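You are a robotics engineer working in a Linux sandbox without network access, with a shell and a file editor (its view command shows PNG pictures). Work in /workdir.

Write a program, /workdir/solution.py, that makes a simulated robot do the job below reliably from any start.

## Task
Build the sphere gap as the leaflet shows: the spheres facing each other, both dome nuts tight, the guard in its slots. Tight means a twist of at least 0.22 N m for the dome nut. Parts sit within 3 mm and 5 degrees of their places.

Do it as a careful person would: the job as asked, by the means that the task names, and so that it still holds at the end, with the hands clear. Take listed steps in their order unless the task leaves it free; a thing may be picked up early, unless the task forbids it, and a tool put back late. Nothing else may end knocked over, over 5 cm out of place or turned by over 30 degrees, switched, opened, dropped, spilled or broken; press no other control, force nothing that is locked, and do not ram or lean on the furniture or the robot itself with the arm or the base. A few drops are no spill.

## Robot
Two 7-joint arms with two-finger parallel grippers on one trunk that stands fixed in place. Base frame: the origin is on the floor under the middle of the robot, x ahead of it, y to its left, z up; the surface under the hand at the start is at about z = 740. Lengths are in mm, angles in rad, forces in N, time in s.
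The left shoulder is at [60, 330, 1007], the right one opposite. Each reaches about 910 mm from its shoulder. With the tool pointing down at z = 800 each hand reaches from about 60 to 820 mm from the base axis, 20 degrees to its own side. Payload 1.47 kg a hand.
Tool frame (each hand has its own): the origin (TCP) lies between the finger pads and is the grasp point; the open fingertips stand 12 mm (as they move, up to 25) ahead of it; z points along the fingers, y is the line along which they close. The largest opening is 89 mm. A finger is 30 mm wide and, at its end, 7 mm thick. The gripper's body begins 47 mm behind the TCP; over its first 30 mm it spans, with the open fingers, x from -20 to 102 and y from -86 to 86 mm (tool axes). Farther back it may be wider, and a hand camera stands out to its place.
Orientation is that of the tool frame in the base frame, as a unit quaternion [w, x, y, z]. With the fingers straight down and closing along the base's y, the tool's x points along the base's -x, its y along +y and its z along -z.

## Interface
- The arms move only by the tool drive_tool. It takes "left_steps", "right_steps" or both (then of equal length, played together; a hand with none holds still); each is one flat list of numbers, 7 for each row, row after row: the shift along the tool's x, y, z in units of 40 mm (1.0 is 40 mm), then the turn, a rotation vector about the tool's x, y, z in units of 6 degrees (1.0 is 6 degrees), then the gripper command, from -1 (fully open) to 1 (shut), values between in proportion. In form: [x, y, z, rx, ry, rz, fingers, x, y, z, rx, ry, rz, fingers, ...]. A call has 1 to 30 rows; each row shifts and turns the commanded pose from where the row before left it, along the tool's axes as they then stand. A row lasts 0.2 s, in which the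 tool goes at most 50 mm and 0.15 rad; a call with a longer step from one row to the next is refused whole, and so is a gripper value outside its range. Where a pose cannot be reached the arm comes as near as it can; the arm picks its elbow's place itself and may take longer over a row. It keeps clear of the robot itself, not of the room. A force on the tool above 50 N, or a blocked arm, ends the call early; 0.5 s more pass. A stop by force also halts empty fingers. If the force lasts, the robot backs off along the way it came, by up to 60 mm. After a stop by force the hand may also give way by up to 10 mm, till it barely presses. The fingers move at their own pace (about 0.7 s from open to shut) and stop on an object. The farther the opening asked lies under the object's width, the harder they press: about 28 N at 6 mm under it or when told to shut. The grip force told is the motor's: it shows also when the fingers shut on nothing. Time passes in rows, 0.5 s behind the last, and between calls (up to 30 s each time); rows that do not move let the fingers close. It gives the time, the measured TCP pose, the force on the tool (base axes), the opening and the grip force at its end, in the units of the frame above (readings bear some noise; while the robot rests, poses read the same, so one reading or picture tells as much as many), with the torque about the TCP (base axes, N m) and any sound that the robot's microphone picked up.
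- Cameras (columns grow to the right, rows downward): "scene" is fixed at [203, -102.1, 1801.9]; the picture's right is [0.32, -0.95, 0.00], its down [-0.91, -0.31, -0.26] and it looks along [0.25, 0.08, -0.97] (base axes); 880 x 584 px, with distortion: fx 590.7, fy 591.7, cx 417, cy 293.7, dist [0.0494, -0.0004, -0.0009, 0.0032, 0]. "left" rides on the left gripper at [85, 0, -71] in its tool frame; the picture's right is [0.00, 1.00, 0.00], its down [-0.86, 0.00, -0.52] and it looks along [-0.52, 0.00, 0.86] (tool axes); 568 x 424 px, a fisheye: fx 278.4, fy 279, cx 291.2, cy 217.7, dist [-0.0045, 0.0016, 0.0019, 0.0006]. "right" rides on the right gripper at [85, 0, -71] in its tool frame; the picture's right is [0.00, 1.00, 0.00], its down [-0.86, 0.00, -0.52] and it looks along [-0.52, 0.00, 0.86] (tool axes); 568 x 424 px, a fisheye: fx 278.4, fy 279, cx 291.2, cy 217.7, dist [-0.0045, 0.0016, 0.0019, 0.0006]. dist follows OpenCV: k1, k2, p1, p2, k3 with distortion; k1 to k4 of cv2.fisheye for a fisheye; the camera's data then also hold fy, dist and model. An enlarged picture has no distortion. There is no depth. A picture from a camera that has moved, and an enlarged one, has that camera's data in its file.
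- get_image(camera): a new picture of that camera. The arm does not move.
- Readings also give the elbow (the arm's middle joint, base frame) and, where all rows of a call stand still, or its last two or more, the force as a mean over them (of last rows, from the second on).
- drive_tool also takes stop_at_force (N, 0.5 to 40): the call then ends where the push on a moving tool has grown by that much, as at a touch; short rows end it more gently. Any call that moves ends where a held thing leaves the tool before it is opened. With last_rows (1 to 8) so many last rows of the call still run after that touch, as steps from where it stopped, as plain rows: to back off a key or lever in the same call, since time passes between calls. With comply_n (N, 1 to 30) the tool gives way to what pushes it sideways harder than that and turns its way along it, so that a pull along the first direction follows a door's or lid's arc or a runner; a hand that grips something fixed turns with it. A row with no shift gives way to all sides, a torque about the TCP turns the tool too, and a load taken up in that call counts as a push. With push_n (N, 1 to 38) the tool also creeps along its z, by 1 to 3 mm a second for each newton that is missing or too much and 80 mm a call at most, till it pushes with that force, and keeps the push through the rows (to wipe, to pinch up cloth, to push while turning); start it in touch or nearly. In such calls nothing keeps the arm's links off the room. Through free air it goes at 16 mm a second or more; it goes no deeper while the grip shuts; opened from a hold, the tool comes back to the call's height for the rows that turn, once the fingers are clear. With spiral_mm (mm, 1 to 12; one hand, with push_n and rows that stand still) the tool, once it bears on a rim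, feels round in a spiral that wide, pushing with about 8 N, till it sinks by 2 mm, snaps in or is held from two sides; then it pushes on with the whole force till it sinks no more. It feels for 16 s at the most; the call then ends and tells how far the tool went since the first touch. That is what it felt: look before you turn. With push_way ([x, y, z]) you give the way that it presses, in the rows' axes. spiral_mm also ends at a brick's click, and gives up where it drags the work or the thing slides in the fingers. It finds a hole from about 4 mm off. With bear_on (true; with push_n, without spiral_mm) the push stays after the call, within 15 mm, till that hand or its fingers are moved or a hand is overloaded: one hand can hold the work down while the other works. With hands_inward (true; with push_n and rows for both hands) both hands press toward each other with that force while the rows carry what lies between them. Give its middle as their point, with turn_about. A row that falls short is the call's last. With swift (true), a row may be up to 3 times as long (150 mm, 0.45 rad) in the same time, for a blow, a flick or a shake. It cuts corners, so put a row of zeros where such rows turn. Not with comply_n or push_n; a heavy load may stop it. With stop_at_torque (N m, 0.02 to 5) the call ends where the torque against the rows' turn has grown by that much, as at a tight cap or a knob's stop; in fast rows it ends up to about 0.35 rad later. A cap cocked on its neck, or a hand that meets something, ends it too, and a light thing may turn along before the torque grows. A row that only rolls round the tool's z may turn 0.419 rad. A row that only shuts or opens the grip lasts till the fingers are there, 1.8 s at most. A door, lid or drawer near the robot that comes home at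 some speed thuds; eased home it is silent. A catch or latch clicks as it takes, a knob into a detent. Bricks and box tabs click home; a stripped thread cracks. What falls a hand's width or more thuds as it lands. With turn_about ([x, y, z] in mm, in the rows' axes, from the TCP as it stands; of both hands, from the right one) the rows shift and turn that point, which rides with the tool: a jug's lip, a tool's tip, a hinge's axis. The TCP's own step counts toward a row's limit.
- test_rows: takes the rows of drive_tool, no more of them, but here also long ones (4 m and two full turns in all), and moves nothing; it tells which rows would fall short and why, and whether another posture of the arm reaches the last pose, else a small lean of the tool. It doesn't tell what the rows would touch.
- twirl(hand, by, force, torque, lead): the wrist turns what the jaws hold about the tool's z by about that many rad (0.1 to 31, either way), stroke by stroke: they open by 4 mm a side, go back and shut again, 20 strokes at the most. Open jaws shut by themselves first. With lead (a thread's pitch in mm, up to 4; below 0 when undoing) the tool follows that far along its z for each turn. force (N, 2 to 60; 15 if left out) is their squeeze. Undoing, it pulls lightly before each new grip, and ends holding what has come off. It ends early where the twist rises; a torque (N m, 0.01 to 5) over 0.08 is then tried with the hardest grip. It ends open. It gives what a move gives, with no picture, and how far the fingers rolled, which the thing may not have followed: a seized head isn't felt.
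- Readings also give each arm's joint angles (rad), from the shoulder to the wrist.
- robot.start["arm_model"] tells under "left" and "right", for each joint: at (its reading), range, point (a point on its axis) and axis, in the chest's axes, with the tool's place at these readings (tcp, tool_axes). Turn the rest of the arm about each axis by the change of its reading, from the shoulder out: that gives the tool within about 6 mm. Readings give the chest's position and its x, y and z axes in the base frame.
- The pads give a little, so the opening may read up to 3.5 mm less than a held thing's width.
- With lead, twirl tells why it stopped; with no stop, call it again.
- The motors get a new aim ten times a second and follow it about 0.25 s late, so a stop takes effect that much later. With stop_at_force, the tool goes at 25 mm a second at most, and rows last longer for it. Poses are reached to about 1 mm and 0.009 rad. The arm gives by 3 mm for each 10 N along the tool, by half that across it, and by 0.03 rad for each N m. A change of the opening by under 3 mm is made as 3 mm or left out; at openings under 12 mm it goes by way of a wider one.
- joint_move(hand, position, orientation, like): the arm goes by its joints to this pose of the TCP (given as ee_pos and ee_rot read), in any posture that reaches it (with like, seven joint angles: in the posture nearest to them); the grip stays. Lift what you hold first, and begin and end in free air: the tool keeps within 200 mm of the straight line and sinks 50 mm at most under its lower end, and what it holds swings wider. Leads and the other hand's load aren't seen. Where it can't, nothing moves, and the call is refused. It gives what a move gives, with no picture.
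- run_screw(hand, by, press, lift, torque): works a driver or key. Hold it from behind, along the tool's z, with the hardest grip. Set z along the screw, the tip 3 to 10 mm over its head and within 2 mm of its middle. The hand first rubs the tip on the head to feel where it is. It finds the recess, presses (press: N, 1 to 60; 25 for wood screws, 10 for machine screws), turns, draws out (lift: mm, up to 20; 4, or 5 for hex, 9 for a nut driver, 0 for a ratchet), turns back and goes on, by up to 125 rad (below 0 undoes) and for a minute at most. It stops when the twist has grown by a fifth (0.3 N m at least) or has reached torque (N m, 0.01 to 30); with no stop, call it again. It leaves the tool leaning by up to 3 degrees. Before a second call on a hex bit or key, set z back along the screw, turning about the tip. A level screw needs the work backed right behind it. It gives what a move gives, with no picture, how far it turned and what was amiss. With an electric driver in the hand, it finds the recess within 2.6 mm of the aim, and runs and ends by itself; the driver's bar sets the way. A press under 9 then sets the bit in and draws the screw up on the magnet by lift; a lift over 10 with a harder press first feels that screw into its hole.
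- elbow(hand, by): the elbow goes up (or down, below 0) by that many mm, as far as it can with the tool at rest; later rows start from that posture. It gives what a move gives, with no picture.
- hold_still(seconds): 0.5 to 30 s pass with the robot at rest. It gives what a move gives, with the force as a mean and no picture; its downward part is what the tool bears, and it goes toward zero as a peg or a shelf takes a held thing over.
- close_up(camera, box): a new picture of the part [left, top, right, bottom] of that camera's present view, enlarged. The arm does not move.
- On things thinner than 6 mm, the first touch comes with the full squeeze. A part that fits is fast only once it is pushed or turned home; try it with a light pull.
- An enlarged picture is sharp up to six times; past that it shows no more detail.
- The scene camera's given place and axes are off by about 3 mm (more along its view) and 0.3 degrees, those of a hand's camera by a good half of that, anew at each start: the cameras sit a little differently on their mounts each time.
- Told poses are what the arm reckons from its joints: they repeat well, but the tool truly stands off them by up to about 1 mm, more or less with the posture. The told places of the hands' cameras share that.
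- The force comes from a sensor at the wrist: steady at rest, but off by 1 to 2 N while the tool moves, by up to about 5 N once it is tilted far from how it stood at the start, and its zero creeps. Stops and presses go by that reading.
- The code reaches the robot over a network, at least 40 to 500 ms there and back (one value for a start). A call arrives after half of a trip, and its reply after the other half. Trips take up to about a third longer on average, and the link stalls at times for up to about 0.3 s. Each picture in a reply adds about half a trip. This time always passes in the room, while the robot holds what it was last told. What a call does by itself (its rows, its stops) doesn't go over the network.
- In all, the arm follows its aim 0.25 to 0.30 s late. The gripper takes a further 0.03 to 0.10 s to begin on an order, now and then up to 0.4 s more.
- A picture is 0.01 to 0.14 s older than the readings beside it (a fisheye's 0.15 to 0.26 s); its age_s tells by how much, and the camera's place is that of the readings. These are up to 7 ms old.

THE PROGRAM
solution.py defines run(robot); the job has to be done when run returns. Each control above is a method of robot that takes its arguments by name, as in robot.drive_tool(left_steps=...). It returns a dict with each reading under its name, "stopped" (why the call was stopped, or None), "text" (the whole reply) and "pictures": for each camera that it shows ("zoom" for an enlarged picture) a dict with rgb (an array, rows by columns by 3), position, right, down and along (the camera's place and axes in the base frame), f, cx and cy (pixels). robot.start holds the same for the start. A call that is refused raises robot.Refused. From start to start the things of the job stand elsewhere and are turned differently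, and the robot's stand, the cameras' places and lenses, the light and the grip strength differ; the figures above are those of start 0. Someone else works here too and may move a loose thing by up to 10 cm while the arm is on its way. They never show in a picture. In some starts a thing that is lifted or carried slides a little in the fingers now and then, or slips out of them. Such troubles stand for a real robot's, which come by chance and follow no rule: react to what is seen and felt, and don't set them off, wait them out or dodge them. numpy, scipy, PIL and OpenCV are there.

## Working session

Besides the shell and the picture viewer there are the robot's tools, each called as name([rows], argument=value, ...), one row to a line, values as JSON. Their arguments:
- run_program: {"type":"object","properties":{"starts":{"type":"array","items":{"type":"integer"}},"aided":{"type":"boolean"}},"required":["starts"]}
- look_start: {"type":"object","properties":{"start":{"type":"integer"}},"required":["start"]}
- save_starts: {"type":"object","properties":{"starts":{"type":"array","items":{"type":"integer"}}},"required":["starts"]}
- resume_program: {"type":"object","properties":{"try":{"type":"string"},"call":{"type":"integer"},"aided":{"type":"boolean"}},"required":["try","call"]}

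Start 0 reads:
t: 0.0
left_ee_pos: [442.5, 136.1, 1028.7]
left_ee_rot: [0.0, 0.0, 1.0, 0.0]
left_force: [0.0, 0.0, 0.0]
left_wrist_torque: [0.0, 0.0, 0.0]
left_gripper_width: 89.0
left_finger_force: 0.0
left_joint angles: [0.745, -0.175, -0.255, 2.044, -0.045, 1.265, -2.634]
left_elbow: [69.0, 340.1, 1304.0]
right_ee_pos: [404.9, -225.0, 1045.9]
right_ee_rot: [0.002, 0.001, 1.0, 0.0]
right_force: [0.0, 0.0, 0.0]
right_wrist_torque: [0.0, 0.0, 0.0]
right_gripper_width: 89.0
right_finger_force: 0.0
right_joint angles: [1.353, -0.646, -0.794, 2.187, -0.449, 1.452, -2.414]
right_elbow: [64.0, -482.1, 1263.1]
chest position: [0.0, 0.1, 1007.0]
chest axes: [[1.0, -0.0004, 0.0], [0.0004, 1.0, 0.0], [0.0, 0.0, 1.0]]
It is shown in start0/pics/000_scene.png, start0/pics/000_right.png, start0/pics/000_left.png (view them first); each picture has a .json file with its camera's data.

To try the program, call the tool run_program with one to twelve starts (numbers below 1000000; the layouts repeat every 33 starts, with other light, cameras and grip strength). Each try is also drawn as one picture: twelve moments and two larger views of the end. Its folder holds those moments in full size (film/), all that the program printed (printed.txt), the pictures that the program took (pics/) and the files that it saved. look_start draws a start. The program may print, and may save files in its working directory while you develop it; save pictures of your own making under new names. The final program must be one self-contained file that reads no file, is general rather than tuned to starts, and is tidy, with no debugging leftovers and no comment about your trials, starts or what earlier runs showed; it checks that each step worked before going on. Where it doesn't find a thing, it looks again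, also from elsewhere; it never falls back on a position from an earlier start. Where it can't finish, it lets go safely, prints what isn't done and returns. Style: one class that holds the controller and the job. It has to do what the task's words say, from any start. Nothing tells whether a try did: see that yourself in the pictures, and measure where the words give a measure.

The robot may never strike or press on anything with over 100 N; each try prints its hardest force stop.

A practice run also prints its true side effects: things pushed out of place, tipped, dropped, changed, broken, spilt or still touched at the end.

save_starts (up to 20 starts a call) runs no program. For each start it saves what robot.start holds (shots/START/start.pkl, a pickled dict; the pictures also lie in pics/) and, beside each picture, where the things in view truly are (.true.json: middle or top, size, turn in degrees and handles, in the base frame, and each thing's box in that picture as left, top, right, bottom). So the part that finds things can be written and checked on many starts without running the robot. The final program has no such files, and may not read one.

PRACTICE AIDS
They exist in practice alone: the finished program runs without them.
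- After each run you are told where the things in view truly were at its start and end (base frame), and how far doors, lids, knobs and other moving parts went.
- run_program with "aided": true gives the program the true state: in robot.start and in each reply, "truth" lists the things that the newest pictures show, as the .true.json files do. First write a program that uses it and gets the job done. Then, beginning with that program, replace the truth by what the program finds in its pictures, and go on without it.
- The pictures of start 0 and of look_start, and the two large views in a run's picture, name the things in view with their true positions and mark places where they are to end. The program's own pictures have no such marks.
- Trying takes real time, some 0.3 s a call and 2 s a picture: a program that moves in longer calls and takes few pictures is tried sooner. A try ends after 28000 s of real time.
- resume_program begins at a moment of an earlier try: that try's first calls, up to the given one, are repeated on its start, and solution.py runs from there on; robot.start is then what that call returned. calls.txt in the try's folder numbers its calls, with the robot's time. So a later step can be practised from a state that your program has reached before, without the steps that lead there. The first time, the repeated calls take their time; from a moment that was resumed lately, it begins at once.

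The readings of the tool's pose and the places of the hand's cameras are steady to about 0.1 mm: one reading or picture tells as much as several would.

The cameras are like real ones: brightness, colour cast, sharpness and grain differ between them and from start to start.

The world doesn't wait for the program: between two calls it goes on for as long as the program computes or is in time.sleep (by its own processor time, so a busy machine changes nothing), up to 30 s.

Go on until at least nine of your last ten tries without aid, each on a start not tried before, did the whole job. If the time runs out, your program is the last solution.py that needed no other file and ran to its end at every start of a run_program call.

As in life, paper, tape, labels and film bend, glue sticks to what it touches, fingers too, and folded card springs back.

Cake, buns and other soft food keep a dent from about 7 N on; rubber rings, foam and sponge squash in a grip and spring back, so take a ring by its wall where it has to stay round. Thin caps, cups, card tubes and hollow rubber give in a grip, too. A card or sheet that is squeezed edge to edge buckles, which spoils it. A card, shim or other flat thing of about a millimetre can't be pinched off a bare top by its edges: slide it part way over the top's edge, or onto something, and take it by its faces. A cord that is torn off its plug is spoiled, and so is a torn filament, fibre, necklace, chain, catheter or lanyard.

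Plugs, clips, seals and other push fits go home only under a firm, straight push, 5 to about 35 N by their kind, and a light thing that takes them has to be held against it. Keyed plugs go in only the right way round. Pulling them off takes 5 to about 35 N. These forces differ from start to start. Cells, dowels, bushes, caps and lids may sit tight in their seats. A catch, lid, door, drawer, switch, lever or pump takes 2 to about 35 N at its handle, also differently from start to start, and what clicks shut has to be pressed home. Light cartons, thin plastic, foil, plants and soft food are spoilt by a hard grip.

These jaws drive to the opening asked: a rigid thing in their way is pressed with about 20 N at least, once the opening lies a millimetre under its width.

```bash
cd /workdir; ls -laR . | head -60; cat start0/pics/*.json; nproc; free -g; python3 -c "import cv2, scipy, numpy; print(cv2.__version__, scipy.__version__, numpy.__version__)"
```

```text
.:
total 16
drwxr-xr-x  4 agent agent 4096 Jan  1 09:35 .
drwxr-xr-x 22 root  root  4096 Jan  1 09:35 ..
drwxr-xr-x  2 agent agent 4096 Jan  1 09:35 pics
drwxr-xr-x  3 agent agent 4096 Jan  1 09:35 start0

./pics:
total 8
drwxr-xr-x 2 agent agent 4096 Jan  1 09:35 .
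drwxr-xr-x 4 agent agent 4096 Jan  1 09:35 ..

./start0:
total 12
drwxr-xr-x 3 agent agent 4096 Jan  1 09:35 .
drwxr-xr-x 4 agent agent 4096 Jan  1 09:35 ..
drwxr-xr-x 2 agent agent 4096 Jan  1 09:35 pics

./start0/pics:
total 1348
drwxr-xr-x 2 agent agent   4096 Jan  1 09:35 .
drwxr-xr-x 3 agent agent   4096 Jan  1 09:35 ..
-rw-r--r-- 1 agent agent    271 Jan  1  1970 000_left.json
-rw-r--r-- 1 agent agent 319958 Jan  1  1970 000_left.png
-rw-r--r-- 1 agent agent    271 Jan  1  1970 000_right.json
-rw-r--r-- 1 agent agent 344362 Jan  1  1970 000_right.png
-rw-r--r-- 1 agent agent    276 Jan  1  1970 000_scene.json
-rw-r--r-- 1 agent agent 687397 Jan  1  1970 000_scene.png
{"position": [356.5, 136.3, 1099.9], "right": [0.0008, 1.0, -0.0002], "down": [0.8565, -0.0005, 0.5162], "along": [0.5162, -0.0006, -0.8565], "f": 278.4, "cx": 291.2, "cy": 217.7, "fy": 279.0, "dist": [-0.0045, 0.0016, 0.0019, 0.0006], "model": "fisheye", "age_s": 0.169}{"position": [319.7, -225.0, 1116.0], "right": [0.0012, 1.0, 0.0005], "down": [0.8553, -0.0014, 0.5181], "along": [0.5181, -0.0002, -0.8553], "f": 278.4, "cx": 291.2, "cy": 217.7, "fy": 279.0, "dist": [-0.0045, 0.0016, 0.0019, 0.0006], "model": "fisheye", "age_s": 0.182}{"position": [203.0, -102.1, 1801.9], "right": [0.3208, -0.9472, 0.0], "down": [-0.9143, -0.3096, -0.2611], "along": [0.2473, 0.0837, -0.9653], "f": 590.7, "cx": 417.0, "cy": 293.7, "fy": 591.7, "dist": [0.0494, -0.0004, -0.0009, 0.0032, 0], "model": "radial", "age_s": 0.023}2
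               total        used        free      shared  buff/cache   available
Mem:               3           0           3           0           0           3
Swap:              0           0           0
4.12.0 1.16.1 2.3.5
```

View /workdir/start0/pics/000_scene.png

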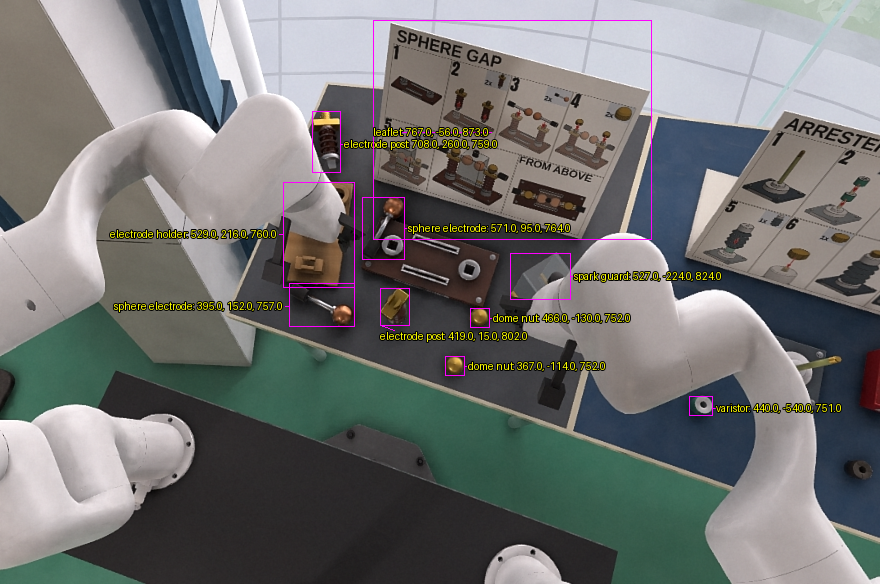

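View /workdir/start0/pics/000_right.png

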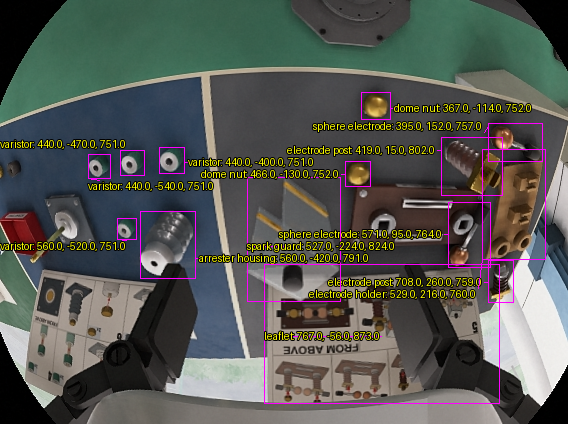

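View /workdir/start0/pics/000_left.png

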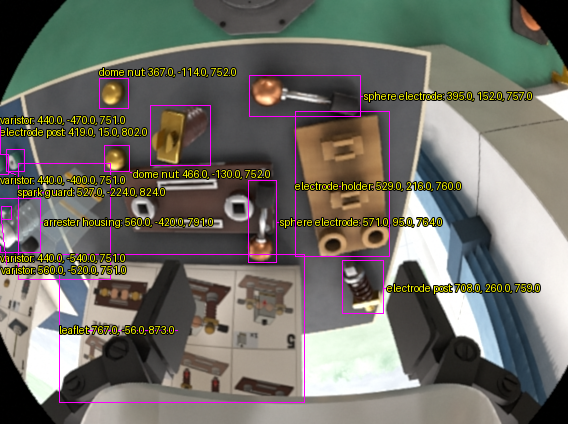

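save_starts(starts=[0,1,2,3,4,5,6,7,8,9,10,11,12,13,14,15,16,17,18,19])

```text
shots/0: start.pkl, pics/000_scene.true.json, pics/000_right.true.json, pics/000_left.true.json
shots/1: start.pkl, pics/000_scene.true.json, pics/000_right.true.json, pics/000_left.true.json
shots/2: start.pkl, pics/000_scene.true.json, pics/000_right.true.json, pics/000_left.true.json
shots/3: start.pkl, pics/000_scene.true.json, pics/000_right.true.json, pics/000_left.true.json
shots/4: start.pkl, pics/000_scene.true.json, pics/000_right.true.json, pics/000_left.true.json
shots/5: start.pkl, pics/000_scene.true.json, pics/000_right.true.json, pics/000_left.true.json
shots/6: start.pkl, pics/000_scene.true.json, pics/000_right.true.json, pics/000_left.true.json
shots/7: start.pkl, pics/000_scene.true.json, pics/000_right.true.json, pics/000_left.true.json
shots/8: start.pkl, pics/000_scene.true.json, pics/000_right.true.json, pics/000_left.true.json
shots/9: start.pkl, pics/000_scene.true.json, pics/000_right.true.json, pics/000_left.true.json
shots/10: start.pkl, pics/000_scene.true.json, pics/000_right.true.json, pics/000_left.true.json
shots/11: start.pkl, pics/000_scene.true.json, pics/000_right.true.json, pics/000_left.true.json
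shots/12: start.pkl, pics/000_scene.true.json, pics/000_right.true.json, pics/000_left.true.json
shots/13: start.pkl, pics/000_scene.true.json, pics/000_right.true.json, pics/000_left.true.json
shots/14: start.pkl, pics/000_scene.true.json, pics/000_right.true.json, pics/000_left.true.json
shots/15: start.pkl, pics/000_scene.true.json, pics/000_right.true.json, pics/000_left.true.json
shots/16: start.pkl, pics/000_scene.true.json, pics/000_right.true.json, pics/000_left.true.json
shots/17: start.pkl, pics/000_scene.true.json, pics/000_right.true.json, pics/000_left.true.json
shots/18: start.pkl, pics/000_scene.true.json, pics/000_right.true.json, pics/000_left.true.json
shots/19: start.pkl, pics/000_scene.true.json, pics/000_right.true.json, pics/000_left.true.json
```

look_start(start=1)

```text
t: 0.0
left_ee_pos: [442.6, 134.9, 996.9]
left_ee_rot: [0.0, 0.001, 1.0, 0.0]
left_force: [0.0, 0.0, 0.0]
left_wrist_torque: [0.0, 0.0, 0.0]
left_gripper_width: 88.8
left_finger_force: 0.0
left_joint angles: [0.7, -0.155, -0.215, 2.121, -0.037, 1.175, -2.641]
left_elbow: [71.1, 334.9, 1304.0]
right_ee_pos: [437.7, -237.7, 1019.3]
right_ee_rot: [0.0, 0.0, 1.0, 0.0]
right_force: [0.0, 0.0, 0.0]
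right_wrist_torque: [0.0, 0.0, 0.0]
right_gripper_width: 88.8
right_finger_force: 0.0
right_joint angles: [1.632, -0.785, -1.033, 2.149, -0.656, 1.491, -2.318]
right_elbow: [116.0, -515.2, 1233.0]
chest position: [0.1, 0.1, 1006.9]
chest axes: [[1.0, -0.0004, 0.0], [0.0004, 1.0, 0.0], [0.0, 0.0, 1.0]]
pictures: runs/002_start1/pics/000_scene.png, runs/002_start1/pics/000_right.png, runs/002_start1/pics/000_left.png
```

```bash
cd /workdir; ls -R shots/0 runs; cat shots/0/pics/000_scene.true.json; echo; python3 -c "
import pickle
d=pickle.load(open('shots/0/start.pkl','rb'))
for k,v in d.items():
    if k=='pictures':
        for c,p in v.items(): print(c,{a:(b if a!='rgb' else b.shape) for a,b in p.items()})
    else: print(k,':',v)
"
```

```text
runs:
002_start1

runs/002_start1:
pics

runs/002_start1/pics:
000_left.json
000_left.png
000_right.json
000_right.png
000_scene.json
000_scene.png

shots/0:
pics
start.pkl

shots/0/pics:
000_left.json
000_left.png
000_left.true.json
000_right.json
000_right.png
000_right.true.json
000_scene.json
000_scene.png
000_scene.true.json
{"time_s": 0.0, "things": [{"name": "electrode post", "centre": [708.0, 260.0, 759.0], "size": [52.0, 38.0, 124.0], "yaw": -62.0, "tilt": 90, "foot_top_z": [735.0, 782.0], "box": [312, 111, 340, 172]}, {"name": "sphere electrode", "centre": [395.0, 152.0, 757.0], "size": [131.0, 40.0, 40.0], "yaw": -100.0, "tilt": 4, "foot_top_z": [732.0, 781.0], "box": [289, 283, 354, 326]}, {"name": "electrode post", "centre": [419.0, 15.0, 802.0], "size": [52.0, 38.0, 124.0], "yaw": -16.0, "tilt": 0, "foot_top_z": [740.0, 864.0], "box": [380, 288, 409, 325]}, {"name": "sphere electrode", "centre": [571.0, 95.0, 764.0], "size": [131.0, 40.0, 40.0], "yaw": -8.0, "tilt": 12, "foot_top_z": [737.0, 791.0], "box": [362,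 197, 404, 259]}, {"name": "spark guard", "centre": [527.0, -224.0, 824.0], "size": [80.0, 68.0, 168.0], "yaw": -129.0, "tilt": 0, "foot_top_z": [740.0, 908.0], "box": [510, 253, 570, 299]}, {"name": "dome nut", "centre": [466.0, -130.0, 752.0], "size": [34.0, 34.0, 24.0], "yaw": -88.0, "tilt": 0, "foot_top_z": [740.0, 764.0], "box": [470, 308, 489, 327]}, {"name": "dome nut", "centre": [367.0, -114.0, 752.0], "size": [34.0, 34.0, 24.0], "yaw": 49.0, "tilt": 0, "foot_top_z": [740.0, 764.0], "box": [445, 356, 464, 375]}, {"name": "electrode holder", "centre": [529.0, 216.0, 760.0], "size": [110.0, 210.0, 40.0], "yaw": -78.0, "tilt": 0, "foot_top_z": [740.0, 780.0], "box": [283, 182, 354, 287]}, {"name": "varistor", "centre": [440.0, -400.0, 751.0], "size": [30.0, 30.0, 22.0], "yaw": -90.0, "tilt": 0, "foot_top_z": [740.0, 762.0]}, {"name": "arrester housing", "centre": [560.0, -420.0, 791.0], "size": [66.0, 66.0, 103.0], "yaw": -90.0, "tilt": 0, "foot_top_z": [740.0, 843.0]}, {"name": "varistor", "centre": [440.0, -470.0, 751.0], "size": [30.0, 30.0, 22.0], "yaw": -90.0, "tilt": 0, "foot_top_z": [740.0, 762.0]}, {"name": "leaflet", "centre": [767.0, -56.0, 873.0], "size": [420.0, 193.0, 265.0], "yaw": -89.0, "tilt": 0, "foot_top_z": [740.0, 1005.0], "box": [373, 20, 651, 239]}, {"name": "varistor", "centre": [440.0, -540.0, 751.0], "size": [30.0, 30.0, 22.0], "yaw": -90.0, "tilt": 0, "foot_top_z": [740.0, 762.0], "box": [689, 396, 712, 415]}, {"name": "varistor", "centre": [560.0, -520.0, 751.0], "size": [30.0, 30.0, 22.0], "yaw": -90.0, "tilt": 0, "foot_top_z": [740.0, 762.0]}]}
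stopped : None
text : t: 0.0
left_ee_pos: [442.5, 136.1, 1028.7]
left_ee_rot: [0.0, 0.0, 1.0, 0.0]
left_force: [0.0, 0.0, 0.0]
left_wrist_torque: [0.0, 0.0, 0.0]
left_gripper_width: 89.0
left_finger_force: 0.0
left_joint angles: [0.745, -0.175, -0.255, 2.044, -0.045, 1.265, -2.634]
left_elbow: [69.0, 340.1, 1304.0]
right_ee_pos: [404.9, -225.0, 1045.9]
right_ee_rot: [0.002, 0.001, 1.0, 0.0]
right_force: [0.0, 0.0, 0.0]
right_wrist_torque: [0.0, 0.0, 0.0]
right_gripper_width: 89.0
right_finger_force: 0.0
right_joint angles: [1.353, -0.646, -0.794, 2.187, -0.449, 1.452, -2.414]
right_elbow: [64.0, -482.1, 1263.1]
chest position: [0.0, 0.1, 1007.0]
chest axes: [[1.0, -0.0004, 0.0], [0.0004, 1.0, 0.0], [0.0, 0.0, 1.0]]
t : 0.0
left_ee_pos : [442.5, 136.1, 1028.7]
left_ee_rot : [0.0, 0.0, 1.0, 0.0]
left_force : [0.0, 0.0, 0.0]
left_wrist_torque : [0.0, 0.0, 0.0]
left_gripper_width : 89.0
left_finger_force : 0.0
left_joint angles : [0.745, -0.175, -0.255, 2.044, -0.045, 1.265, -2.634]
left_elbow : [69.0, 340.1, 1304.0]
right_ee_pos : [404.9, -225.0, 1045.9]
right_ee_rot : [0.002, 0.001, 1.0, 0.0]
right_force : [0.0, 0.0, 0.0]
right_wrist_torque : [0.0, 0.0, 0.0]
right_gripper_width : 89.0
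right_finger_force : 0.0
right_joint angles : [1.353, -0.646, -0.794, 2.187, -0.449, 1.452, -2.414]
right_elbow : [64.0, -482.1, 1263.1]
chest position : [0.0, 0.1, 1007.0]
chest axes : [[1.0, -0.0004, 0.0], [0.0004, 1.0, 0.0], [0.0, 0.0, 1.0]]
scene {'position': array([ 203. , -102.1, 1801.9]), 'right': array([ 0.3208, -0.9472,  0.    ]), 'down': array([-0.9143, -0.3096, -0.2611]), 'along': array([ 0.2473,  0.0837, -0.9653]), 'f': 590.7, 'cx': 417.0, 'cy': 293.7, 'fy': 591.7, 'dist': array([ 0.0494, -0.0004, -0.0009,  0.0032,  0.    ]), 'model': 'radial', 'age_s': 0.023, 'rgb': (584, 880, 3)}
right {'position': array([ 319.7, -225. , 1116. ]), 'right': array([1.2e-03, 1.0e+00, 5.0e-04]), 'down': array([ 0.8553, -0.0014,  0.5181]), 'along': array([ 5.181e-01, -2.000e-04, -8.553e-01]), 'f': 278.4, 'cx': 291.2, 'cy': 217.7, 'fy': 279.0, 'dist': array([-0.0045,  0.0016,  0.0019,  0.0006]), 'model': 'fisheye', 'age_s': 0.182, 'rgb': (424, 568, 3)}
left {'position': array([ 356.5,  136.3, 1099.9]), 'right': array([ 8.e-04,  1.e+00, -2.e-04]), 'down': array([ 8.565e-01, -5.000e-04,  5.162e-01]), 'along': array([ 5.162e-01, -6.000e-04, -8.565e-01]), 'f': 278.4, 'cx': 291.2, 'cy': 217.7, 'fy': 279.0, 'dist': array([-0.0045,  0.0016,  0.0019,  0.0006]), 'model': 'fisheye', 'age_s': 0.169, 'rgb': (424, 568, 3)}
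arm_model : {'left': {'at': [0.74543, -0.17418, -0.25499, 2.0443, -0.04573, 1.26606, -2.63388], 'range': [[-3.05433, 3.05433], [-2.02458, 2.05949], [-3.05433, 3.05433], [-0.05236, 3.15905], [-3.05433, 3.05433], [-1.65806, 3.10669], [-3.05433, 3.05433]], 'point': [[60.0, 330.0, 0.0], [60.0, 330.0, 0.0], [22.7, 364.4, 288.6], [68.4, 340.2, 297.4], [375.9, 173.2, 268.6], [375.9, 173.2, 268.6], [442.4, 136.2, 171.6]], 'axis': [[0.0, 0.0, -1.0], [0.6783, 0.7348, 0.0], [0.1274, -0.1176, -0.9849], [0.4738, 0.8795, -0.0437], [-0.8336, 0.464, 0.2998], [0.4863, 0.8738, -0.0002], [-0.0001, 0.0003, 1.0]], 'slides': [False, False, False, False, False, False, False], 'tcp': [442.4, 136.1, 21.8], 'tool_axes': [[-1.0, 0.0002, -0.0001], [0.0002, 1.0, -0.0003], [0.0001, -0.0003, -1.0]]}, 'right': {'at': [1.35246, -0.64647, -0.79395, 2.18672, -0.44855, 1.45159, -2.41431], 'range': [[-3.05433, 3.05433], [-2.02458, 2.05949], [-3.05433, 3.05433], [-0.05236, 3.15905], [-3.05433, 3.05433], [-1.65806, 3.10669], [-3.05433, 3.05433]], 'point': [[60.0, -330.0, 0.0], [60.0, -330.0, 0.0], [21.8, -502.3, 233.9], [64.7, -481.7, 256.0], [347.4, -275.5, 285.5], [347.4, -275.5, 285.5], [404.4, -225.0, 188.7]], 'axis': [[0.0, 0.0, 1.0], [-0.9762, 0.2167, 0.0], [-0.1305, -0.5881, 0.7982], [-0.561, 0.7076, 0.4296], [0.7426, 0.6595, -0.1166], [-0.6642, 0.7476, -0.0013], [0.0027, 0.0006, -1.0]], 'slides': [False, False, False, False, False, False, False], 'tcp': [404.8, -224.9, 38.9], 'tool_axes': [[-1.0, 0.0008, -0.0027], [0.0008, 1.0, 0.0006], [0.0027, 0.0006, -1.0]]}}
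```

View /workdir/runs/002_start1/pics/000_scene.png

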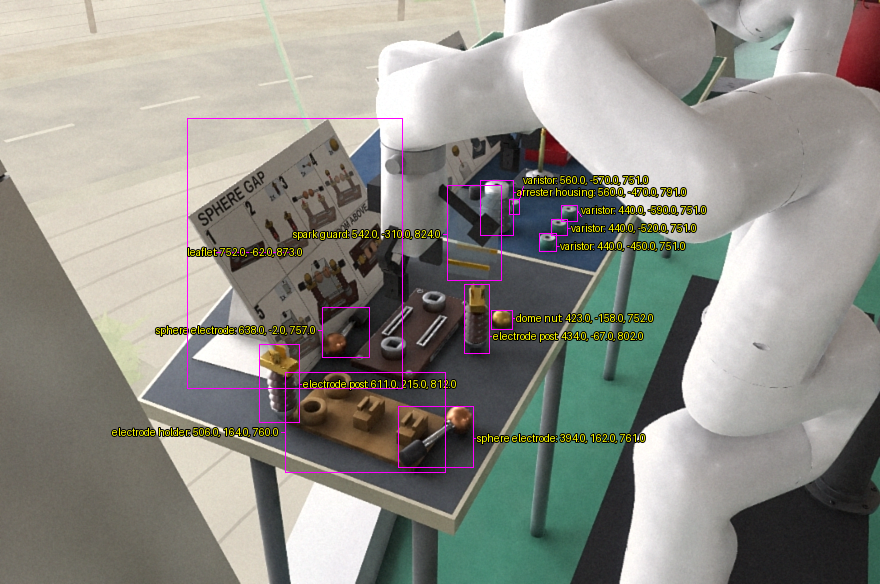

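save_starts(starts=[20,21,22,23,24,25,26,27,28,29,30,31,32,33,34,66])

```text
shots/20: start.pkl, pics/000_scene.true.json, pics/000_right.true.json, pics/000_left.true.json
shots/21: start.pkl, pics/000_scene.true.json, pics/000_right.true.json, pics/000_left.true.json
shots/22: start.pkl, pics/000_scene.true.json, pics/000_right.true.json, pics/000_left.true.json
shots/23: start.pkl, pics/000_scene.true.json, pics/000_right.true.json, pics/000_left.true.json
shots/24: start.pkl, pics/000_scene.true.json, pics/000_right.true.json, pics/000_left.true.json
shots/25: start.pkl, pics/000_scene.true.json, pics/000_right.true.json, pics/000_left.true.json
shots/26: start.pkl, pics/000_scene.true.json, pics/000_right.true.json, pics/000_left.true.json
shots/27: start.pkl, pics/000_scene.true.json, pics/000_right.true.json, pics/000_left.true.json
shots/28: start.pkl, pics/000_scene.true.json, pics/000_right.true.json, pics/000_left.true.json
shots/29: start.pkl, pics/000_scene.true.json, pics/000_right.true.json, pics/000_left.true.json
shots/30: start.pkl, pics/000_scene.true.json, pics/000_right.true.json, pics/000_left.true.json
shots/31: start.pkl, pics/000_scene.true.json, pics/000_right.true.json, pics/000_left.true.json
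shots/32: start.pkl, pics/000_scene.true.json, pics/000_right.true.json, pics/000_left.true.json
shots/33: start.pkl, pics/000_scene.true.json, pics/000_right.true.json, pics/000_left.true.json
shots/34: start.pkl, pics/000_scene.true.json, pics/000_right.true.json, pics/000_left.true.json
shots/66: start.pkl, pics/000_scene.true.json, pics/000_right.true.json, pics/000_left.true.json
```

```bash
cd /workdir; cat > lst.py <<'E'
import json,sys,glob,os
for s in sorted(int(x) for x in os.listdir('shots')):
    th={}
    for c in ['scene','left','right']:
        for t in json.load(open(f'shots/{s}/pics/000_{c}.true.json'))['things']:
            th[(t['name'],tuple(t['centre']))]=t
    sc=json.load(open(f'shots/{s}/pics/000_scene.json'))
    print('==',s,sc['position'],sc['f'])
    for k in sorted(th):
        t=th[k]
        if t['name'] in('varistor','arrester housing'): continue
        print('   ',t['name'],t['centre'],t['yaw'],t['tilt'], t['size'] if s<2 else '', {k:v for k,v in t.items() if k not in ('name','centre','yaw','tilt','size','box','foot_top_z')} or '')
E
python3 lst.py
```

```text
== 0 [203.0, -102.1, 1801.9] 590.7
    dome nut [367.0, -114.0, 752.0] 49.0 0 [34.0, 34.0, 24.0] 
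    dome nut [466.0, -130.0, 752.0] -88.0 0 [34.0, 34.0, 24.0] 
    electrode holder [529.0, 216.0, 760.0] -78.0 0 [110.0, 210.0, 40.0] 
    electrode post [419.0, 15.0, 802.0] -16.0 0 [52.0, 38.0, 124.0] 
    electrode post [708.0, 260.0, 759.0] -62.0 90 [52.0, 38.0, 124.0] 
    leaflet [767.0, -56.0, 873.0] -89.0 0 [420.0, 193.0, 265.0] 
    spark guard [527.0, -224.0, 824.0] -129.0 0 [80.0, 68.0, 168.0] 
    sphere electrode [395.0, 152.0, 757.0] -100.0 4 [131.0, 40.0, 40.0] 
    sphere electrode [571.0, 95.0, 764.0] -8.0 12 [131.0, 40.0, 40.0] 
== 1 [51.1, 908.4, 1513.1] 790.9
    dome nut [423.0, -158.0, 752.0] -85.0 0 [34.0, 34.0, 24.0] 
    dome nut [635.0, -325.0, 752.0] 76.0 0 [34.0, 34.0, 24.0] 
    electrode holder [506.0, 164.0, 760.0] -92.0 0 [110.0, 210.0, 40.0] 
    electrode post [434.0, -67.0, 802.0] 113.0 0 [52.0, 38.0, 124.0] 
    electrode post [611.0, 215.0, 812.0] -5.0 0 [52.0, 38.0, 124.0] 
    leaflet [752.0, -62.0, 873.0] -86.0 0 [420.0, 193.0, 265.0] 
    spark guard [542.0, -310.0, 824.0] 7.0 0 [80.0, 68.0, 168.0] 
    sphere electrode [394.0, 162.0, 761.0] -107.0 1 [131.0, 40.0, 40.0] 
    sphere electrode [638.0, -2.0, 757.0] 96.0 101 [131.0, 40.0, 40.0] 
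== 2 [100.2, -133.6, 1741.9] 764.6
    dome nut [336.0, -149.0, 752.0] -148.0 0  
    dome nut [361.0, -339.0, 752.0] -29.0 0  
    electrode holder [431.0, 238.0, 760.0] -94.0 0  
    electrode post [450.0, 285.0, 812.0] -69.0 0  
    electrode post [583.0, 100.0, 802.0] 162.0 0  
    leaflet [724.0, -10.0, 873.0] -90.0 0  
    spark guard [518.0, -235.0, 824.0] -74.0 0  
    sphere electrode [327.0, 180.0, 761.0] -160.0 1  
    sphere electrode [362.0, 45.0, 757.0] -23.0 4  
== 3 [154.9, -952.2, 1599.1] 790.9
    dome nut [388.0, -211.0, 752.0] 37.0 0  
    dome nut [450.0, -287.0, 752.0] 109.0 0  
    electrode holder [427.0, 286.0, 760.0] -84.0 0  
    electrode post [311.0, 285.0, 802.0] -99.0 0  
    electrode post [317.0, 161.0, 802.0] -33.0 0  
    leaflet [733.0, 43.0, 873.0] -85.0 0  
    spark guard [503.0, -161.0, 824.0] -20.0 0  
    sphere electrode [403.0, -54.0, 757.0] 99.0 4  
    sphere electrode [423.0, 281.0, 777.0] -84.0 0  
== 4 [267.1, -632.0, 1370.5] 790.9
    dome nut [360.0, -57.0, 752.0] 103.0 0  
    dome nut [377.0, 108.0, 752.0] 171.0 0  
    electrode holder [433.0, 326.0, 760.0] -91.0 0  
    electrode post [408.0, 179.0, 802.0] 28.0 0  
    electrode post [545.0, 259.0, 802.0] -13.0 0  
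    leaflet [751.0, -9.0, 873.0] -87.0 0  
    spark guard [551.0, -130.0, 824.0] -64.0 0  
    sphere electrode [375.0, 23.0, 763.0] -164.0 3  
    sphere electrode [624.0, 40.0, 757.0] 78.0 100  
== 5 [-48.9, 1299.4, 1760.7] 790.9
    dome nut [410.0, -182.0, 752.0] 4.0 0  
    dome nut [525.0, -126.0, 752.0] 150.0 0  
    electrode holder [484.0, 262.0, 760.0] -85.0 0  
    electrode post [327.0, 259.0, 802.0] -15.0 0  
    electrode post [540.0, 188.0, 802.0] 25.0 0  
    leaflet [724.0, 40.0, 873.0] -90.0 0  
    spark guard [509.0, -246.0, 824.0] -158.0 0  
    sphere electrode [346.0, 90.0, 757.0] 128.0 4  
    sphere electrode [535.0, 65.0, 767.0] 29.0 113  
== 6 [-28.0, 989.2, 1564.6] 790.9
    dome nut [316.0, -24.0, 752.0] -179.0 0  
    dome nut [539.0, -168.0, 752.0] -174.0 0  
    electrode holder [361.0, 311.0, 760.0] -77.0 0  
    electrode post [374.0, 184.0, 802.0] 155.0 0  
    electrode post [481.0, 306.0, 802.0] -174.0 0  
    leaflet [668.0, 113.0, 873.0] -90.0 0  
    spark guard [363.0, -128.0, 824.0] -93.0 0  
    sphere electrode [315.0, 102.0, 757.0] 0.0 4  
    sphere electrode [484.0, 66.0, 767.0] -17.0 9  
== 7 [97.4, 612.2, 1364.3] 719.0
    dome nut [322.0, -75.0, 752.0] -179.0 0  
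    dome nut [572.0, 68.0, 752.0] -111.0 0  
    electrode holder [470.0, 272.0, 760.0] -90.0 0  
    electrode post [326.0, 183.0, 802.0] -29.0 0  
    electrode post [399.0, -23.0, 802.0] 148.0 0  
    leaflet [718.0, 38.0, 873.0] -87.0 0  
    spark guard [523.0, -260.0, 824.0] 20.0 0  
    sphere electrode [347.0, 55.0, 757.0] -10.0 4  
    sphere electrode [442.0, 180.0, 757.0] 23.0 118  
== 8 [8.3, -130.5, 1686.6] 758.8
    dome nut [435.0, -176.0, 752.0] -41.0 0  
    dome nut [472.0, -276.0, 752.0] 117.0 0  
    electrode holder [429.0, 199.0, 760.0] -90.0 0  
    electrode post [281.0, 196.0, 802.0] -60.0 0  
    electrode post [324.0, 81.0, 802.0] -111.0 0  
    leaflet [678.0, -47.0, 873.0] -90.0 0  
    spark guard [332.0, -117.0, 824.0] 42.0 0  
    sphere electrode [354.0, 194.0, 777.0] -90.0 0  
    sphere electrode [568.0, -33.0, 757.0] -90.0 164  
== 9 [67.7, -492.8, 1455.1] 790.9
    dome nut [451.0, -210.0, 752.0] 56.0 0  
    dome nut [453.0, -141.0, 752.0] -160.0 0  
    electrode holder [371.0, 264.0, 760.0] -79.0 0  
    electrode post [261.0, -4.0, 775.0] 9.0 103  
    electrode post [523.0, 28.0, 802.0] -22.0 0  
    leaflet [674.0, 40.0, 873.0] -90.0 0  
    spark guard [316.0, -105.0, 824.0] 90.0 0  
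    sphere electrode [276.0, 20.0, 757.0] 108.0 121  
    sphere electrode [367.0, 259.0, 777.0] -79.0 0  
== 10 [148.8, 61.3, 1771.9] 526.2
    dome nut [291.0, -107.0, 752.0] -178.0 0  
    dome nut [434.0, -244.0, 752.0] -75.0 0  
    electrode holder [393.0, 182.0, 760.0] -85.0 0  
    electrode post [296.0, 241.0, 802.0] 169.0 0  
    electrode post [521.0, 3.0, 802.0] -148.0 0  
    leaflet [671.0, -73.0, 873.0] -89.0 0  
    spark guard [360.0, -343.0, 824.0] 25.0 0  
    sphere electrode [360.0, 26.0, 757.0] -95.0 4  
    sphere electrode [389.0, 177.0, 777.0] -85.0 0  
== 11 [206.6, -584.3, 1327.3] 790.9
    dome nut [310.0, 31.0, 752.0] -48.0 0  
    dome nut [565.0, 94.0, 752.0] 85.0 0  
    electrode holder [470.0, 370.0, 760.0] -90.0 0  
    electrode post [323.0, 139.0, 802.0] 48.0 0  
    electrode post [445.0, 84.0, 816.0] -49.0 0  
    leaflet [728.0, 126.0, 873.0] -88.0 0  
    spark guard [548.0, -91.0, 824.0] 130.0 0  
    sphere electrode [326.0, 275.0, 757.0] 94.0 17  
    sphere electrode [383.0, 171.0, 757.0] 114.0 146  
== 12 [-164.6, -371.1, 1442.4] 746.2
    dome nut [294.0, -140.0, 752.0] -53.0 0  
    dome nut [365.0, 176.0, 752.0] 88.0 0  
    electrode holder [402.0, 329.0, 760.0] -96.0 0  
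    electrode post [302.0, 410.0, 802.0] -50.0 0  
    electrode post [308.0, 163.0, 802.0] -78.0 0  
    leaflet [653.0, 90.0, 873.0] -89.0 0  
    spark guard [409.0, -159.0, 824.0] -107.0 0  
    sphere electrode [296.0, 304.0, 761.0] 170.0 1  
    sphere electrode [372.0, 62.0, 768.0] -141.0 12  
== 13 [-9.8, 842.0, 1052.7] 790.9
    dome nut [386.0, -129.0, 752.0] 165.0 0  
    dome nut [533.0, -161.0, 752.0] 22.0 0  
    electrode holder [404.0, 274.0, 760.0] -101.0 0  
    electrode post [473.0, 150.0, 816.0] -60.0 0  
    electrode post [556.0, 88.0, 802.0] -17.0 0  
    leaflet [729.0, -24.0, 873.0] -86.0 0  
    spark guard [359.0, -26.0, 824.0] 113.0 0  
    sphere electrode [342.0, 344.0, 761.0] 14.0 1  
    sphere electrode [366.0, 143.0, 757.0] -175.0 4  
== 14 [268.4, -520.3, 1473.2] 790.9
    dome nut [400.0, 38.0, 752.0] -102.0 0  
    dome nut [589.0, -156.0, 752.0] 144.0 0  
    electrode holder [520.0, 324.0, 760.0] -82.0 0  
    electrode post [482.0, 362.0, 812.0] -43.0 0  
    electrode post [634.0, 400.0, 802.0] -42.0 0  
    leaflet [774.0, 90.0, 873.0] -90.0 0  
    spark guard [475.0, -140.0, 824.0] 85.0 0  
    sphere electrode [505.0, 48.0, 769.0] -163.0 40  
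    sphere electrode [594.0, 175.0, 763.0] -35.0 4  
== 15 [100.5, 607.0, 1349.4] 790.9
    dome nut [279.0, -319.0, 752.0] 162.0 0  
    dome nut [519.0, -64.0, 752.0] -150.0 0  
    electrode holder [396.0, 107.0, 760.0] -93.0 0  
    electrode post [248.0, -7.0, 802.0] -62.0 0  
    electrode post [269.0, 172.0, 802.0] 48.0 0  
    leaflet [663.0, -130.0, 873.0] -90.0 0  
    spark guard [430.0, -395.0, 824.0] 17.0 0  
    sphere electrode [367.0, -112.0, 767.0] -137.0 9  
    sphere electrode [370.0, 21.0, 757.0] -170.0 56  
== 16 [141.1, 76.6, 1776.7] 751.4
    dome nut [281.0, -220.0, 752.0] -133.0 0  
    dome nut [482.0, -284.0, 752.0] -14.0 0  
    electrode holder [420.0, 268.0, 760.0] -97.0 0  
    electrode post [403.0, 145.0, 816.0] 119.0 0  
    electrode post [481.0, -24.0, 816.0] 153.0 0  
    leaflet [679.0, -47.0, 873.0] -85.0 0  
    spark guard [385.0, -177.0, 824.0] -29.0 0  
    sphere electrode [292.0, 59.0, 757.0] 95.0 4  
    sphere electrode [439.0, 326.0, 761.0] 16.0 1  
== 17 [155.6, -756.4, 1428.0] 678.6
    dome nut [417.0, -131.0, 752.0] 28.0 0  
    dome nut [465.0, -425.0, 752.0] -60.0 0  
    electrode holder [466.0, 114.0, 760.0] -89.0 0  
    electrode post [590.0, -100.0, 816.0] 148.0 0  
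    electrode post [608.0, 3.0, 802.0] -51.0 0  
    leaflet [775.0, -187.0, 873.0] -84.0 0  
    spark guard [501.0, -280.0, 824.0] -11.0 0  
    sphere electrode [351.0, 53.0, 757.0] 113.0 4  
    sphere electrode [461.0, 109.0, 777.0] -89.0 0  
== 18 [101.0, -57.9, 1729.0] 561.3
    dome nut [386.0, -319.0, 752.0] -134.0 0  
    dome nut [392.0, -208.0, 752.0] -59.0 0  
    electrode holder [471.0, 177.0, 760.0] -88.0 0  
    electrode post [320.0, 150.0, 802.0] 66.0 0  
    electrode post [519.0, 118.0, 782.0] -88.0 55  
    leaflet [751.0, -115.0, 873.0] -80.0 0  
    spark guard [486.0, -287.0, 824.0] 132.0 0  
    sphere electrode [324.0, -39.0, 757.0] 55.0 4  
    sphere electrode [476.0, 158.0, 778.0] 30.0 23  
== 19 [-173.3, -1300.4, 1738.4] 790.9
    dome nut [252.0, 41.0, 752.0] 55.0 0  
    dome nut [519.0, -178.0, 752.0] -155.0 0  
    electrode holder [426.0, 186.0, 760.0] -84.0 0  
    electrode post [332.0, 243.0, 802.0] -85.0 0  
    electrode post [356.0, -118.0, 802.0] -29.0 0  
    leaflet [708.0, -114.0, 873.0] -81.0 0  
    spark guard [464.0, -277.0, 824.0] -125.0 0  
    sphere electrode [353.0, 115.0, 757.0] 176.0 4  
    sphere electrode [374.0, 39.0, 763.0] -168.0 12  
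== 20 [-115.3, -384.3, 1533.7] 646.9
    dome nut [271.0, -222.0, 752.0] -21.0 0  
    dome nut [288.0, -141.0, 752.0] 59.0 0  
    electrode holder [434.0, 268.0, 760.0] -94.0 0  
    electrode post [271.0, 301.0, 802.0] -133.0 0  
    electrode post [534.0, 39.0, 802.0] 128.0 0  
    leaflet [674.0, 40.0, 873.0] -90.0 0  
    spark guard [482.0, -197.0, 824.0] 54.0 0  
    sphere electrode [316.0, 180.0, 762.0] 76.0 9  
    sphere electrode [394.0, 47.0, 766.0] -36.0 17  
== 21 [-64.1, 40.8, 2020.4] 790.9
    dome nut [349.0, -287.0, 752.0] -82.0 0  
    dome nut [427.0, -119.0, 752.0] -99.0 0  
    electrode holder [468.0, 259.0, 760.0] -90.0 0  
    electrode post [457.0, 140.0, 816.0] 155.0 0  
    electrode post [495.0, 65.0, 816.0] -47.0 0  
    leaflet [702.0, -61.0, 873.0] -96.0 0  
    spark guard [503.0, -222.0, 824.0] 47.0 0  
    sphere electrode [314.0, 234.0, 757.0] -60.0 4  
    sphere electrode [350.0, 87.0, 757.0] -127.0 4  
== 22 [197.0, -702.5, 1356.0] 784.7
    dome nut [329.0, -199.0, 752.0] 57.0 0  
    dome nut [397.0, -260.0, 752.0] 58.0 0  
    electrode holder [483.0, 226.0, 760.0] -93.0 0  
    electrode post [299.0, 252.0, 759.0] 83.0 90  
    electrode post [582.0, -69.0, 802.0] 19.0 0  
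    leaflet [734.0, -23.0, 873.0] -87.0 0  
    spark guard [552.0, -271.0, 824.0] -132.0 0  
    sphere electrode [455.0, 14.0, 769.0] -168.0 28  
    sphere electrode [491.0, 179.0, 761.0] -107.0 74  
== 23 [-97.1, 733.0, 1967.1] 790.9
    dome nut [399.0, -244.0, 752.0] -130.0 0  
    dome nut [441.0, -319.0, 752.0] 174.0 0  
    electrode post [523.0, 306.0, 802.0] 43.0 0  
    electrode post [655.0, 243.0, 802.0] 108.0 0  
    leaflet [763.0, -81.0, 873.0] -93.0 0  
    spark guard [524.0, -257.0, 824.0] 167.0 0  
    sphere electrode [337.0, 207.0, 757.0] -105.0 4  
    sphere electrode [403.0, 104.0, 757.0] 85.0 127  
== 24 [89.1, -974.2, 1651.2] 790.9
    dome nut [426.0, -219.0, 752.0] -57.0 0  
    dome nut [501.0, -249.0, 752.0] 119.0 0  
    electrode holder [430.0, 172.0, 760.0] -86.0 0  
    electrode post [540.0, -31.0, 816.0] -4.0 0  
    electrode post [611.0, 216.0, 759.0] -79.0 90  
    leaflet [744.0, -126.0, 873.0] -78.0 0  
    spark guard [538.0, -343.0, 824.0] 112.0 0  
    sphere electrode [368.0, -22.0, 757.0] 168.0 19  
    sphere electrode [376.0, 190.0, 765.0] -70.0 7  
== 25 [210.7, 618.0, 1446.2] 770.1
    dome nut [411.0, -40.0, 752.0] 126.0 0  
    dome nut [580.0, -170.0, 752.0] -165.0 0  
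    electrode holder [543.0, 231.0, 760.0] -98.0 0  
    electrode post [386.0, 238.0, 802.0] 83.0 0  
    electrode post [580.0, -76.0, 816.0] 56.0 0  
    leaflet [774.0, -10.0, 873.0] -90.0 0  
    spark guard [480.0, -232.0, 824.0] 95.0 0  
    sphere electrode [538.0, 227.0, 777.0] -98.0 0  
    sphere electrode [577.0, 88.0, 763.0] -24.0 4  
== 26 [236.0, 595.6, 1446.3] 790.9
    dome nut [518.0, -261.0, 752.0] 98.0 0  
    dome nut [623.0, -187.0, 752.0] 83.0 0  
    electrode holder [518.0, 221.0, 760.0] -97.0 0  
    electrode post [466.0, 109.0, 802.0] -19.0 0  
    electrode post [472.0, 281.0, 812.0] -73.0 0  
    leaflet [772.0, 46.0, 873.0] -86.0 0  
    spark guard [611.0, -316.0, 824.0] -78.0 0  
    sphere electrode [358.0, 122.0, 757.0] -90.0 4  
    sphere electrode [505.0, -8.0, 768.0] -26.0 27  
== 27 [27.7, -448.0, 1520.9] 790.9
    dome nut [394.0, -109.0, 752.0] -86.0 0  
    dome nut [627.0, -253.0, 752.0] -142.0 0  
    electrode holder [509.0, 289.0, 760.0] -90.0 0  
    electrode post [401.0, 113.0, 802.0] -145.0 0  
    electrode post [582.0, 188.0, 802.0] -3.0 0  
    leaflet [797.0, -39.0, 873.0] -85.0 0  
    leaflet [799.0, -620.0, 873.0] -90.0 0  
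    spark guard [503.0, -187.0, 824.0] 104.0 0  
    sphere electrode [352.0, 306.0, 757.0] -61.0 4  
    sphere electrode [584.0, 310.0, 775.0] -167.0 22  
== 28 [138.3, -11.2, 1740.5] 669.0
    dome nut [280.0, -209.0, 752.0] 84.0 0  
    dome nut [286.0, -39.0, 752.0] 45.0 0  
    electrode holder [413.0, 191.0, 760.0] -88.0 0  
    electrode post [374.0, -9.0, 802.0] 118.0 0  
    electrode post [479.0, 72.0, 802.0] -165.0 0  
    leaflet [633.0, -152.0, 873.0] -88.0 0  
    spark guard [379.0, -273.0, 824.0] 21.0 0  
    sphere electrode [239.0, 116.0, 757.0] -87.0 4  
    sphere electrode [353.0, 72.0, 757.0] -178.0 124  
== 29 [189.6, -1058.1, 1538.3] 790.9
    dome nut [277.0, -75.0, 752.0] 62.0 0  
    dome nut [522.0, -9.0, 752.0] 31.0 0  
    electrode holder [420.0, 220.0, 760.0] -90.0 0  
    electrode post [258.0, 14.0, 802.0] -121.0 0  
    electrode post [585.0, 248.0, 802.0] 138.0 0  
    leaflet [698.0, -25.0, 873.0] -81.0 0  
    spark guard [417.0, -252.0, 824.0] -166.0 0  
    sphere electrode [303.0, -31.0, 757.0] 97.0 124  
    sphere electrode [373.0, 95.0, 763.0] -176.0 4  
== 30 [-125.8, 802.8, 2140.6] 790.9
    dome nut [372.0, -94.0, 752.0] -39.0 0  
    dome nut [404.0, -265.0, 752.0] -59.0 0  
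    electrode holder [536.0, 233.0, 760.0] -88.0 0  
    electrode post [616.0, 111.0, 802.0] 102.0 0  
    electrode post [629.0, 22.0, 802.0] -64.0 0  
    spark guard [601.0, -274.0, 824.0] -14.0 0  
    sphere electrode [369.0, 202.0, 757.0] 119.0 4  
    sphere electrode [520.0, 174.0, 761.0] -142.0 34  
== 31 [35.5, 842.3, 1690.0] 790.9
    dome nut [380.0, -279.0, 752.0] 9.0 0  
    dome nut [385.0, -50.0, 752.0] -95.0 0  
    electrode holder [401.0, 148.0, 760.0] -85.0 0  
    electrode post [363.0, 13.0, 763.0] -53.0 84  
    electrode post [630.0, 211.0, 802.0] 74.0 0  
    leaflet [713.0, -51.0, 873.0] -89.0 0  
    spark guard [535.0, -277.0, 824.0] 125.0 0  
    sphere electrode [346.0, -134.0, 757.0] 14.0 4  
    sphere electrode [396.0, 143.0, 777.0] -85.0 0  
== 32 [355.4, -675.7, 1435.8] 790.9
    dome nut [494.0, -216.0, 752.0] 93.0 0  
    dome nut [534.0, -112.0, 752.0] 86.0 0  
    electrode post [529.0, 261.0, 802.0] 6.0 0  
    electrode post [731.0, -40.0, 802.0] -112.0 0  
    spark guard [589.0, -280.0, 824.0] -31.0 0  
    sphere electrode [533.0, -24.0, 763.0] -164.0 3  
    sphere electrode [647.0, 90.0, 771.0] -16.0 4  
== 33 [-106.6, 1336.0, 1791.0] 790.9
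    dome nut [367.0, -114.0, 752.0] 49.0 0  
    dome nut [466.0, -130.0, 752.0] -88.0 0  
    electrode holder [529.0, 216.0, 760.0] -78.0 0  
    electrode post [419.0, 15.0, 802.0] -16.0 0  
    electrode post [708.0, 260.0, 759.0] -62.0 90  
    leaflet [767.0, -56.0, 873.0] -89.0 0  
    spark guard [527.0, -224.0, 824.0] -129.0 0  
    sphere electrode [395.0, 152.0, 757.0] -100.0 4  
    sphere electrode [571.0, 95.0, 764.0] -8.0 12  
== 34 [141.3, -1034.0, 1541.5] 790.9
    dome nut [423.0, -158.0, 752.0] -85.0 0  
    dome nut [635.0, -325.0, 752.0] 76.0 0  
    electrode holder [506.0, 164.0, 760.0] -92.0 0  
    electrode post [434.0, -67.0, 802.0] 113.0 0  
    electrode post [611.0, 215.0, 812.0] -5.0 0  
    spark guard [542.0, -310.0, 824.0] 7.0 0  
    sphere electrode [394.0, 162.0, 761.0] -107.0 1  
    sphere electrode [638.0, -2.0, 757.0] 96.0 101  
== 66 [265.7, -845.6, 1178.0] 790.9
    dome nut [367.0, -114.0, 752.0] 49.0 0  
    dome nut [466.0, -130.0, 752.0] -88.0 0  
    electrode holder [529.0, 216.0, 760.0] -78.0 0  
    electrode post [419.0, 15.0, 802.0] -16.0 0  
    electrode post [708.0, 260.0, 759.0] -62.0 90  
    spark guard [527.0, -224.0, 824.0] -129.0 0  
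    sphere electrode [395.0, 152.0, 757.0] -100.0 4  
    sphere electrode [571.0, 95.0, 764.0] -8.0 12  
```

```bash
cd /workdir; cat > solution.py <<'E'
import numpy as np
from PIL import Image
def run(robot):
    r=robot.close_up(camera='scene', box=[370,20,660,240]); print(r['text']); print({k:v for k,v in r['pictures']['zoom'].items() if k!='rgb'}, r['pictures']['zoom']['rgb'].shape)
    r=robot.close_up(camera='scene', box=[380,40,520,140])
    r=robot.close_up(camera='scene', box=[490,60,650,170])
    r=robot.close_up(camera='scene', box=[370,115,510,215])
    r=robot.close_up(camera='scene', box=[480,140,620,240])
    r=robot.close_up(camera='scene', box=[350,190,520,330])
    r=robot.close_up(camera='left', box=[120,60,260,200]); print(r['text']); print({k:v for k,v in r['pictures']['zoom'].items() if k!='rgb'}, r['pictures']['zoom']['rgb'].shape)
    r=robot.close_up(camera='left', box=[240,60,400,180])
    r=robot.close_up(camera='left', box=[120,140,300,280])
    r=robot.close_up(camera='right', box=[220,160,370,310])
    r=robot.drive_tool(left_steps=[0,0,0,0,0,0,-1]); print(r['text']); print(r['pictures'].keys())
    print([m for m in dir(robot) if not m.startswith('_')])
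E
```

```text
(no output)
```

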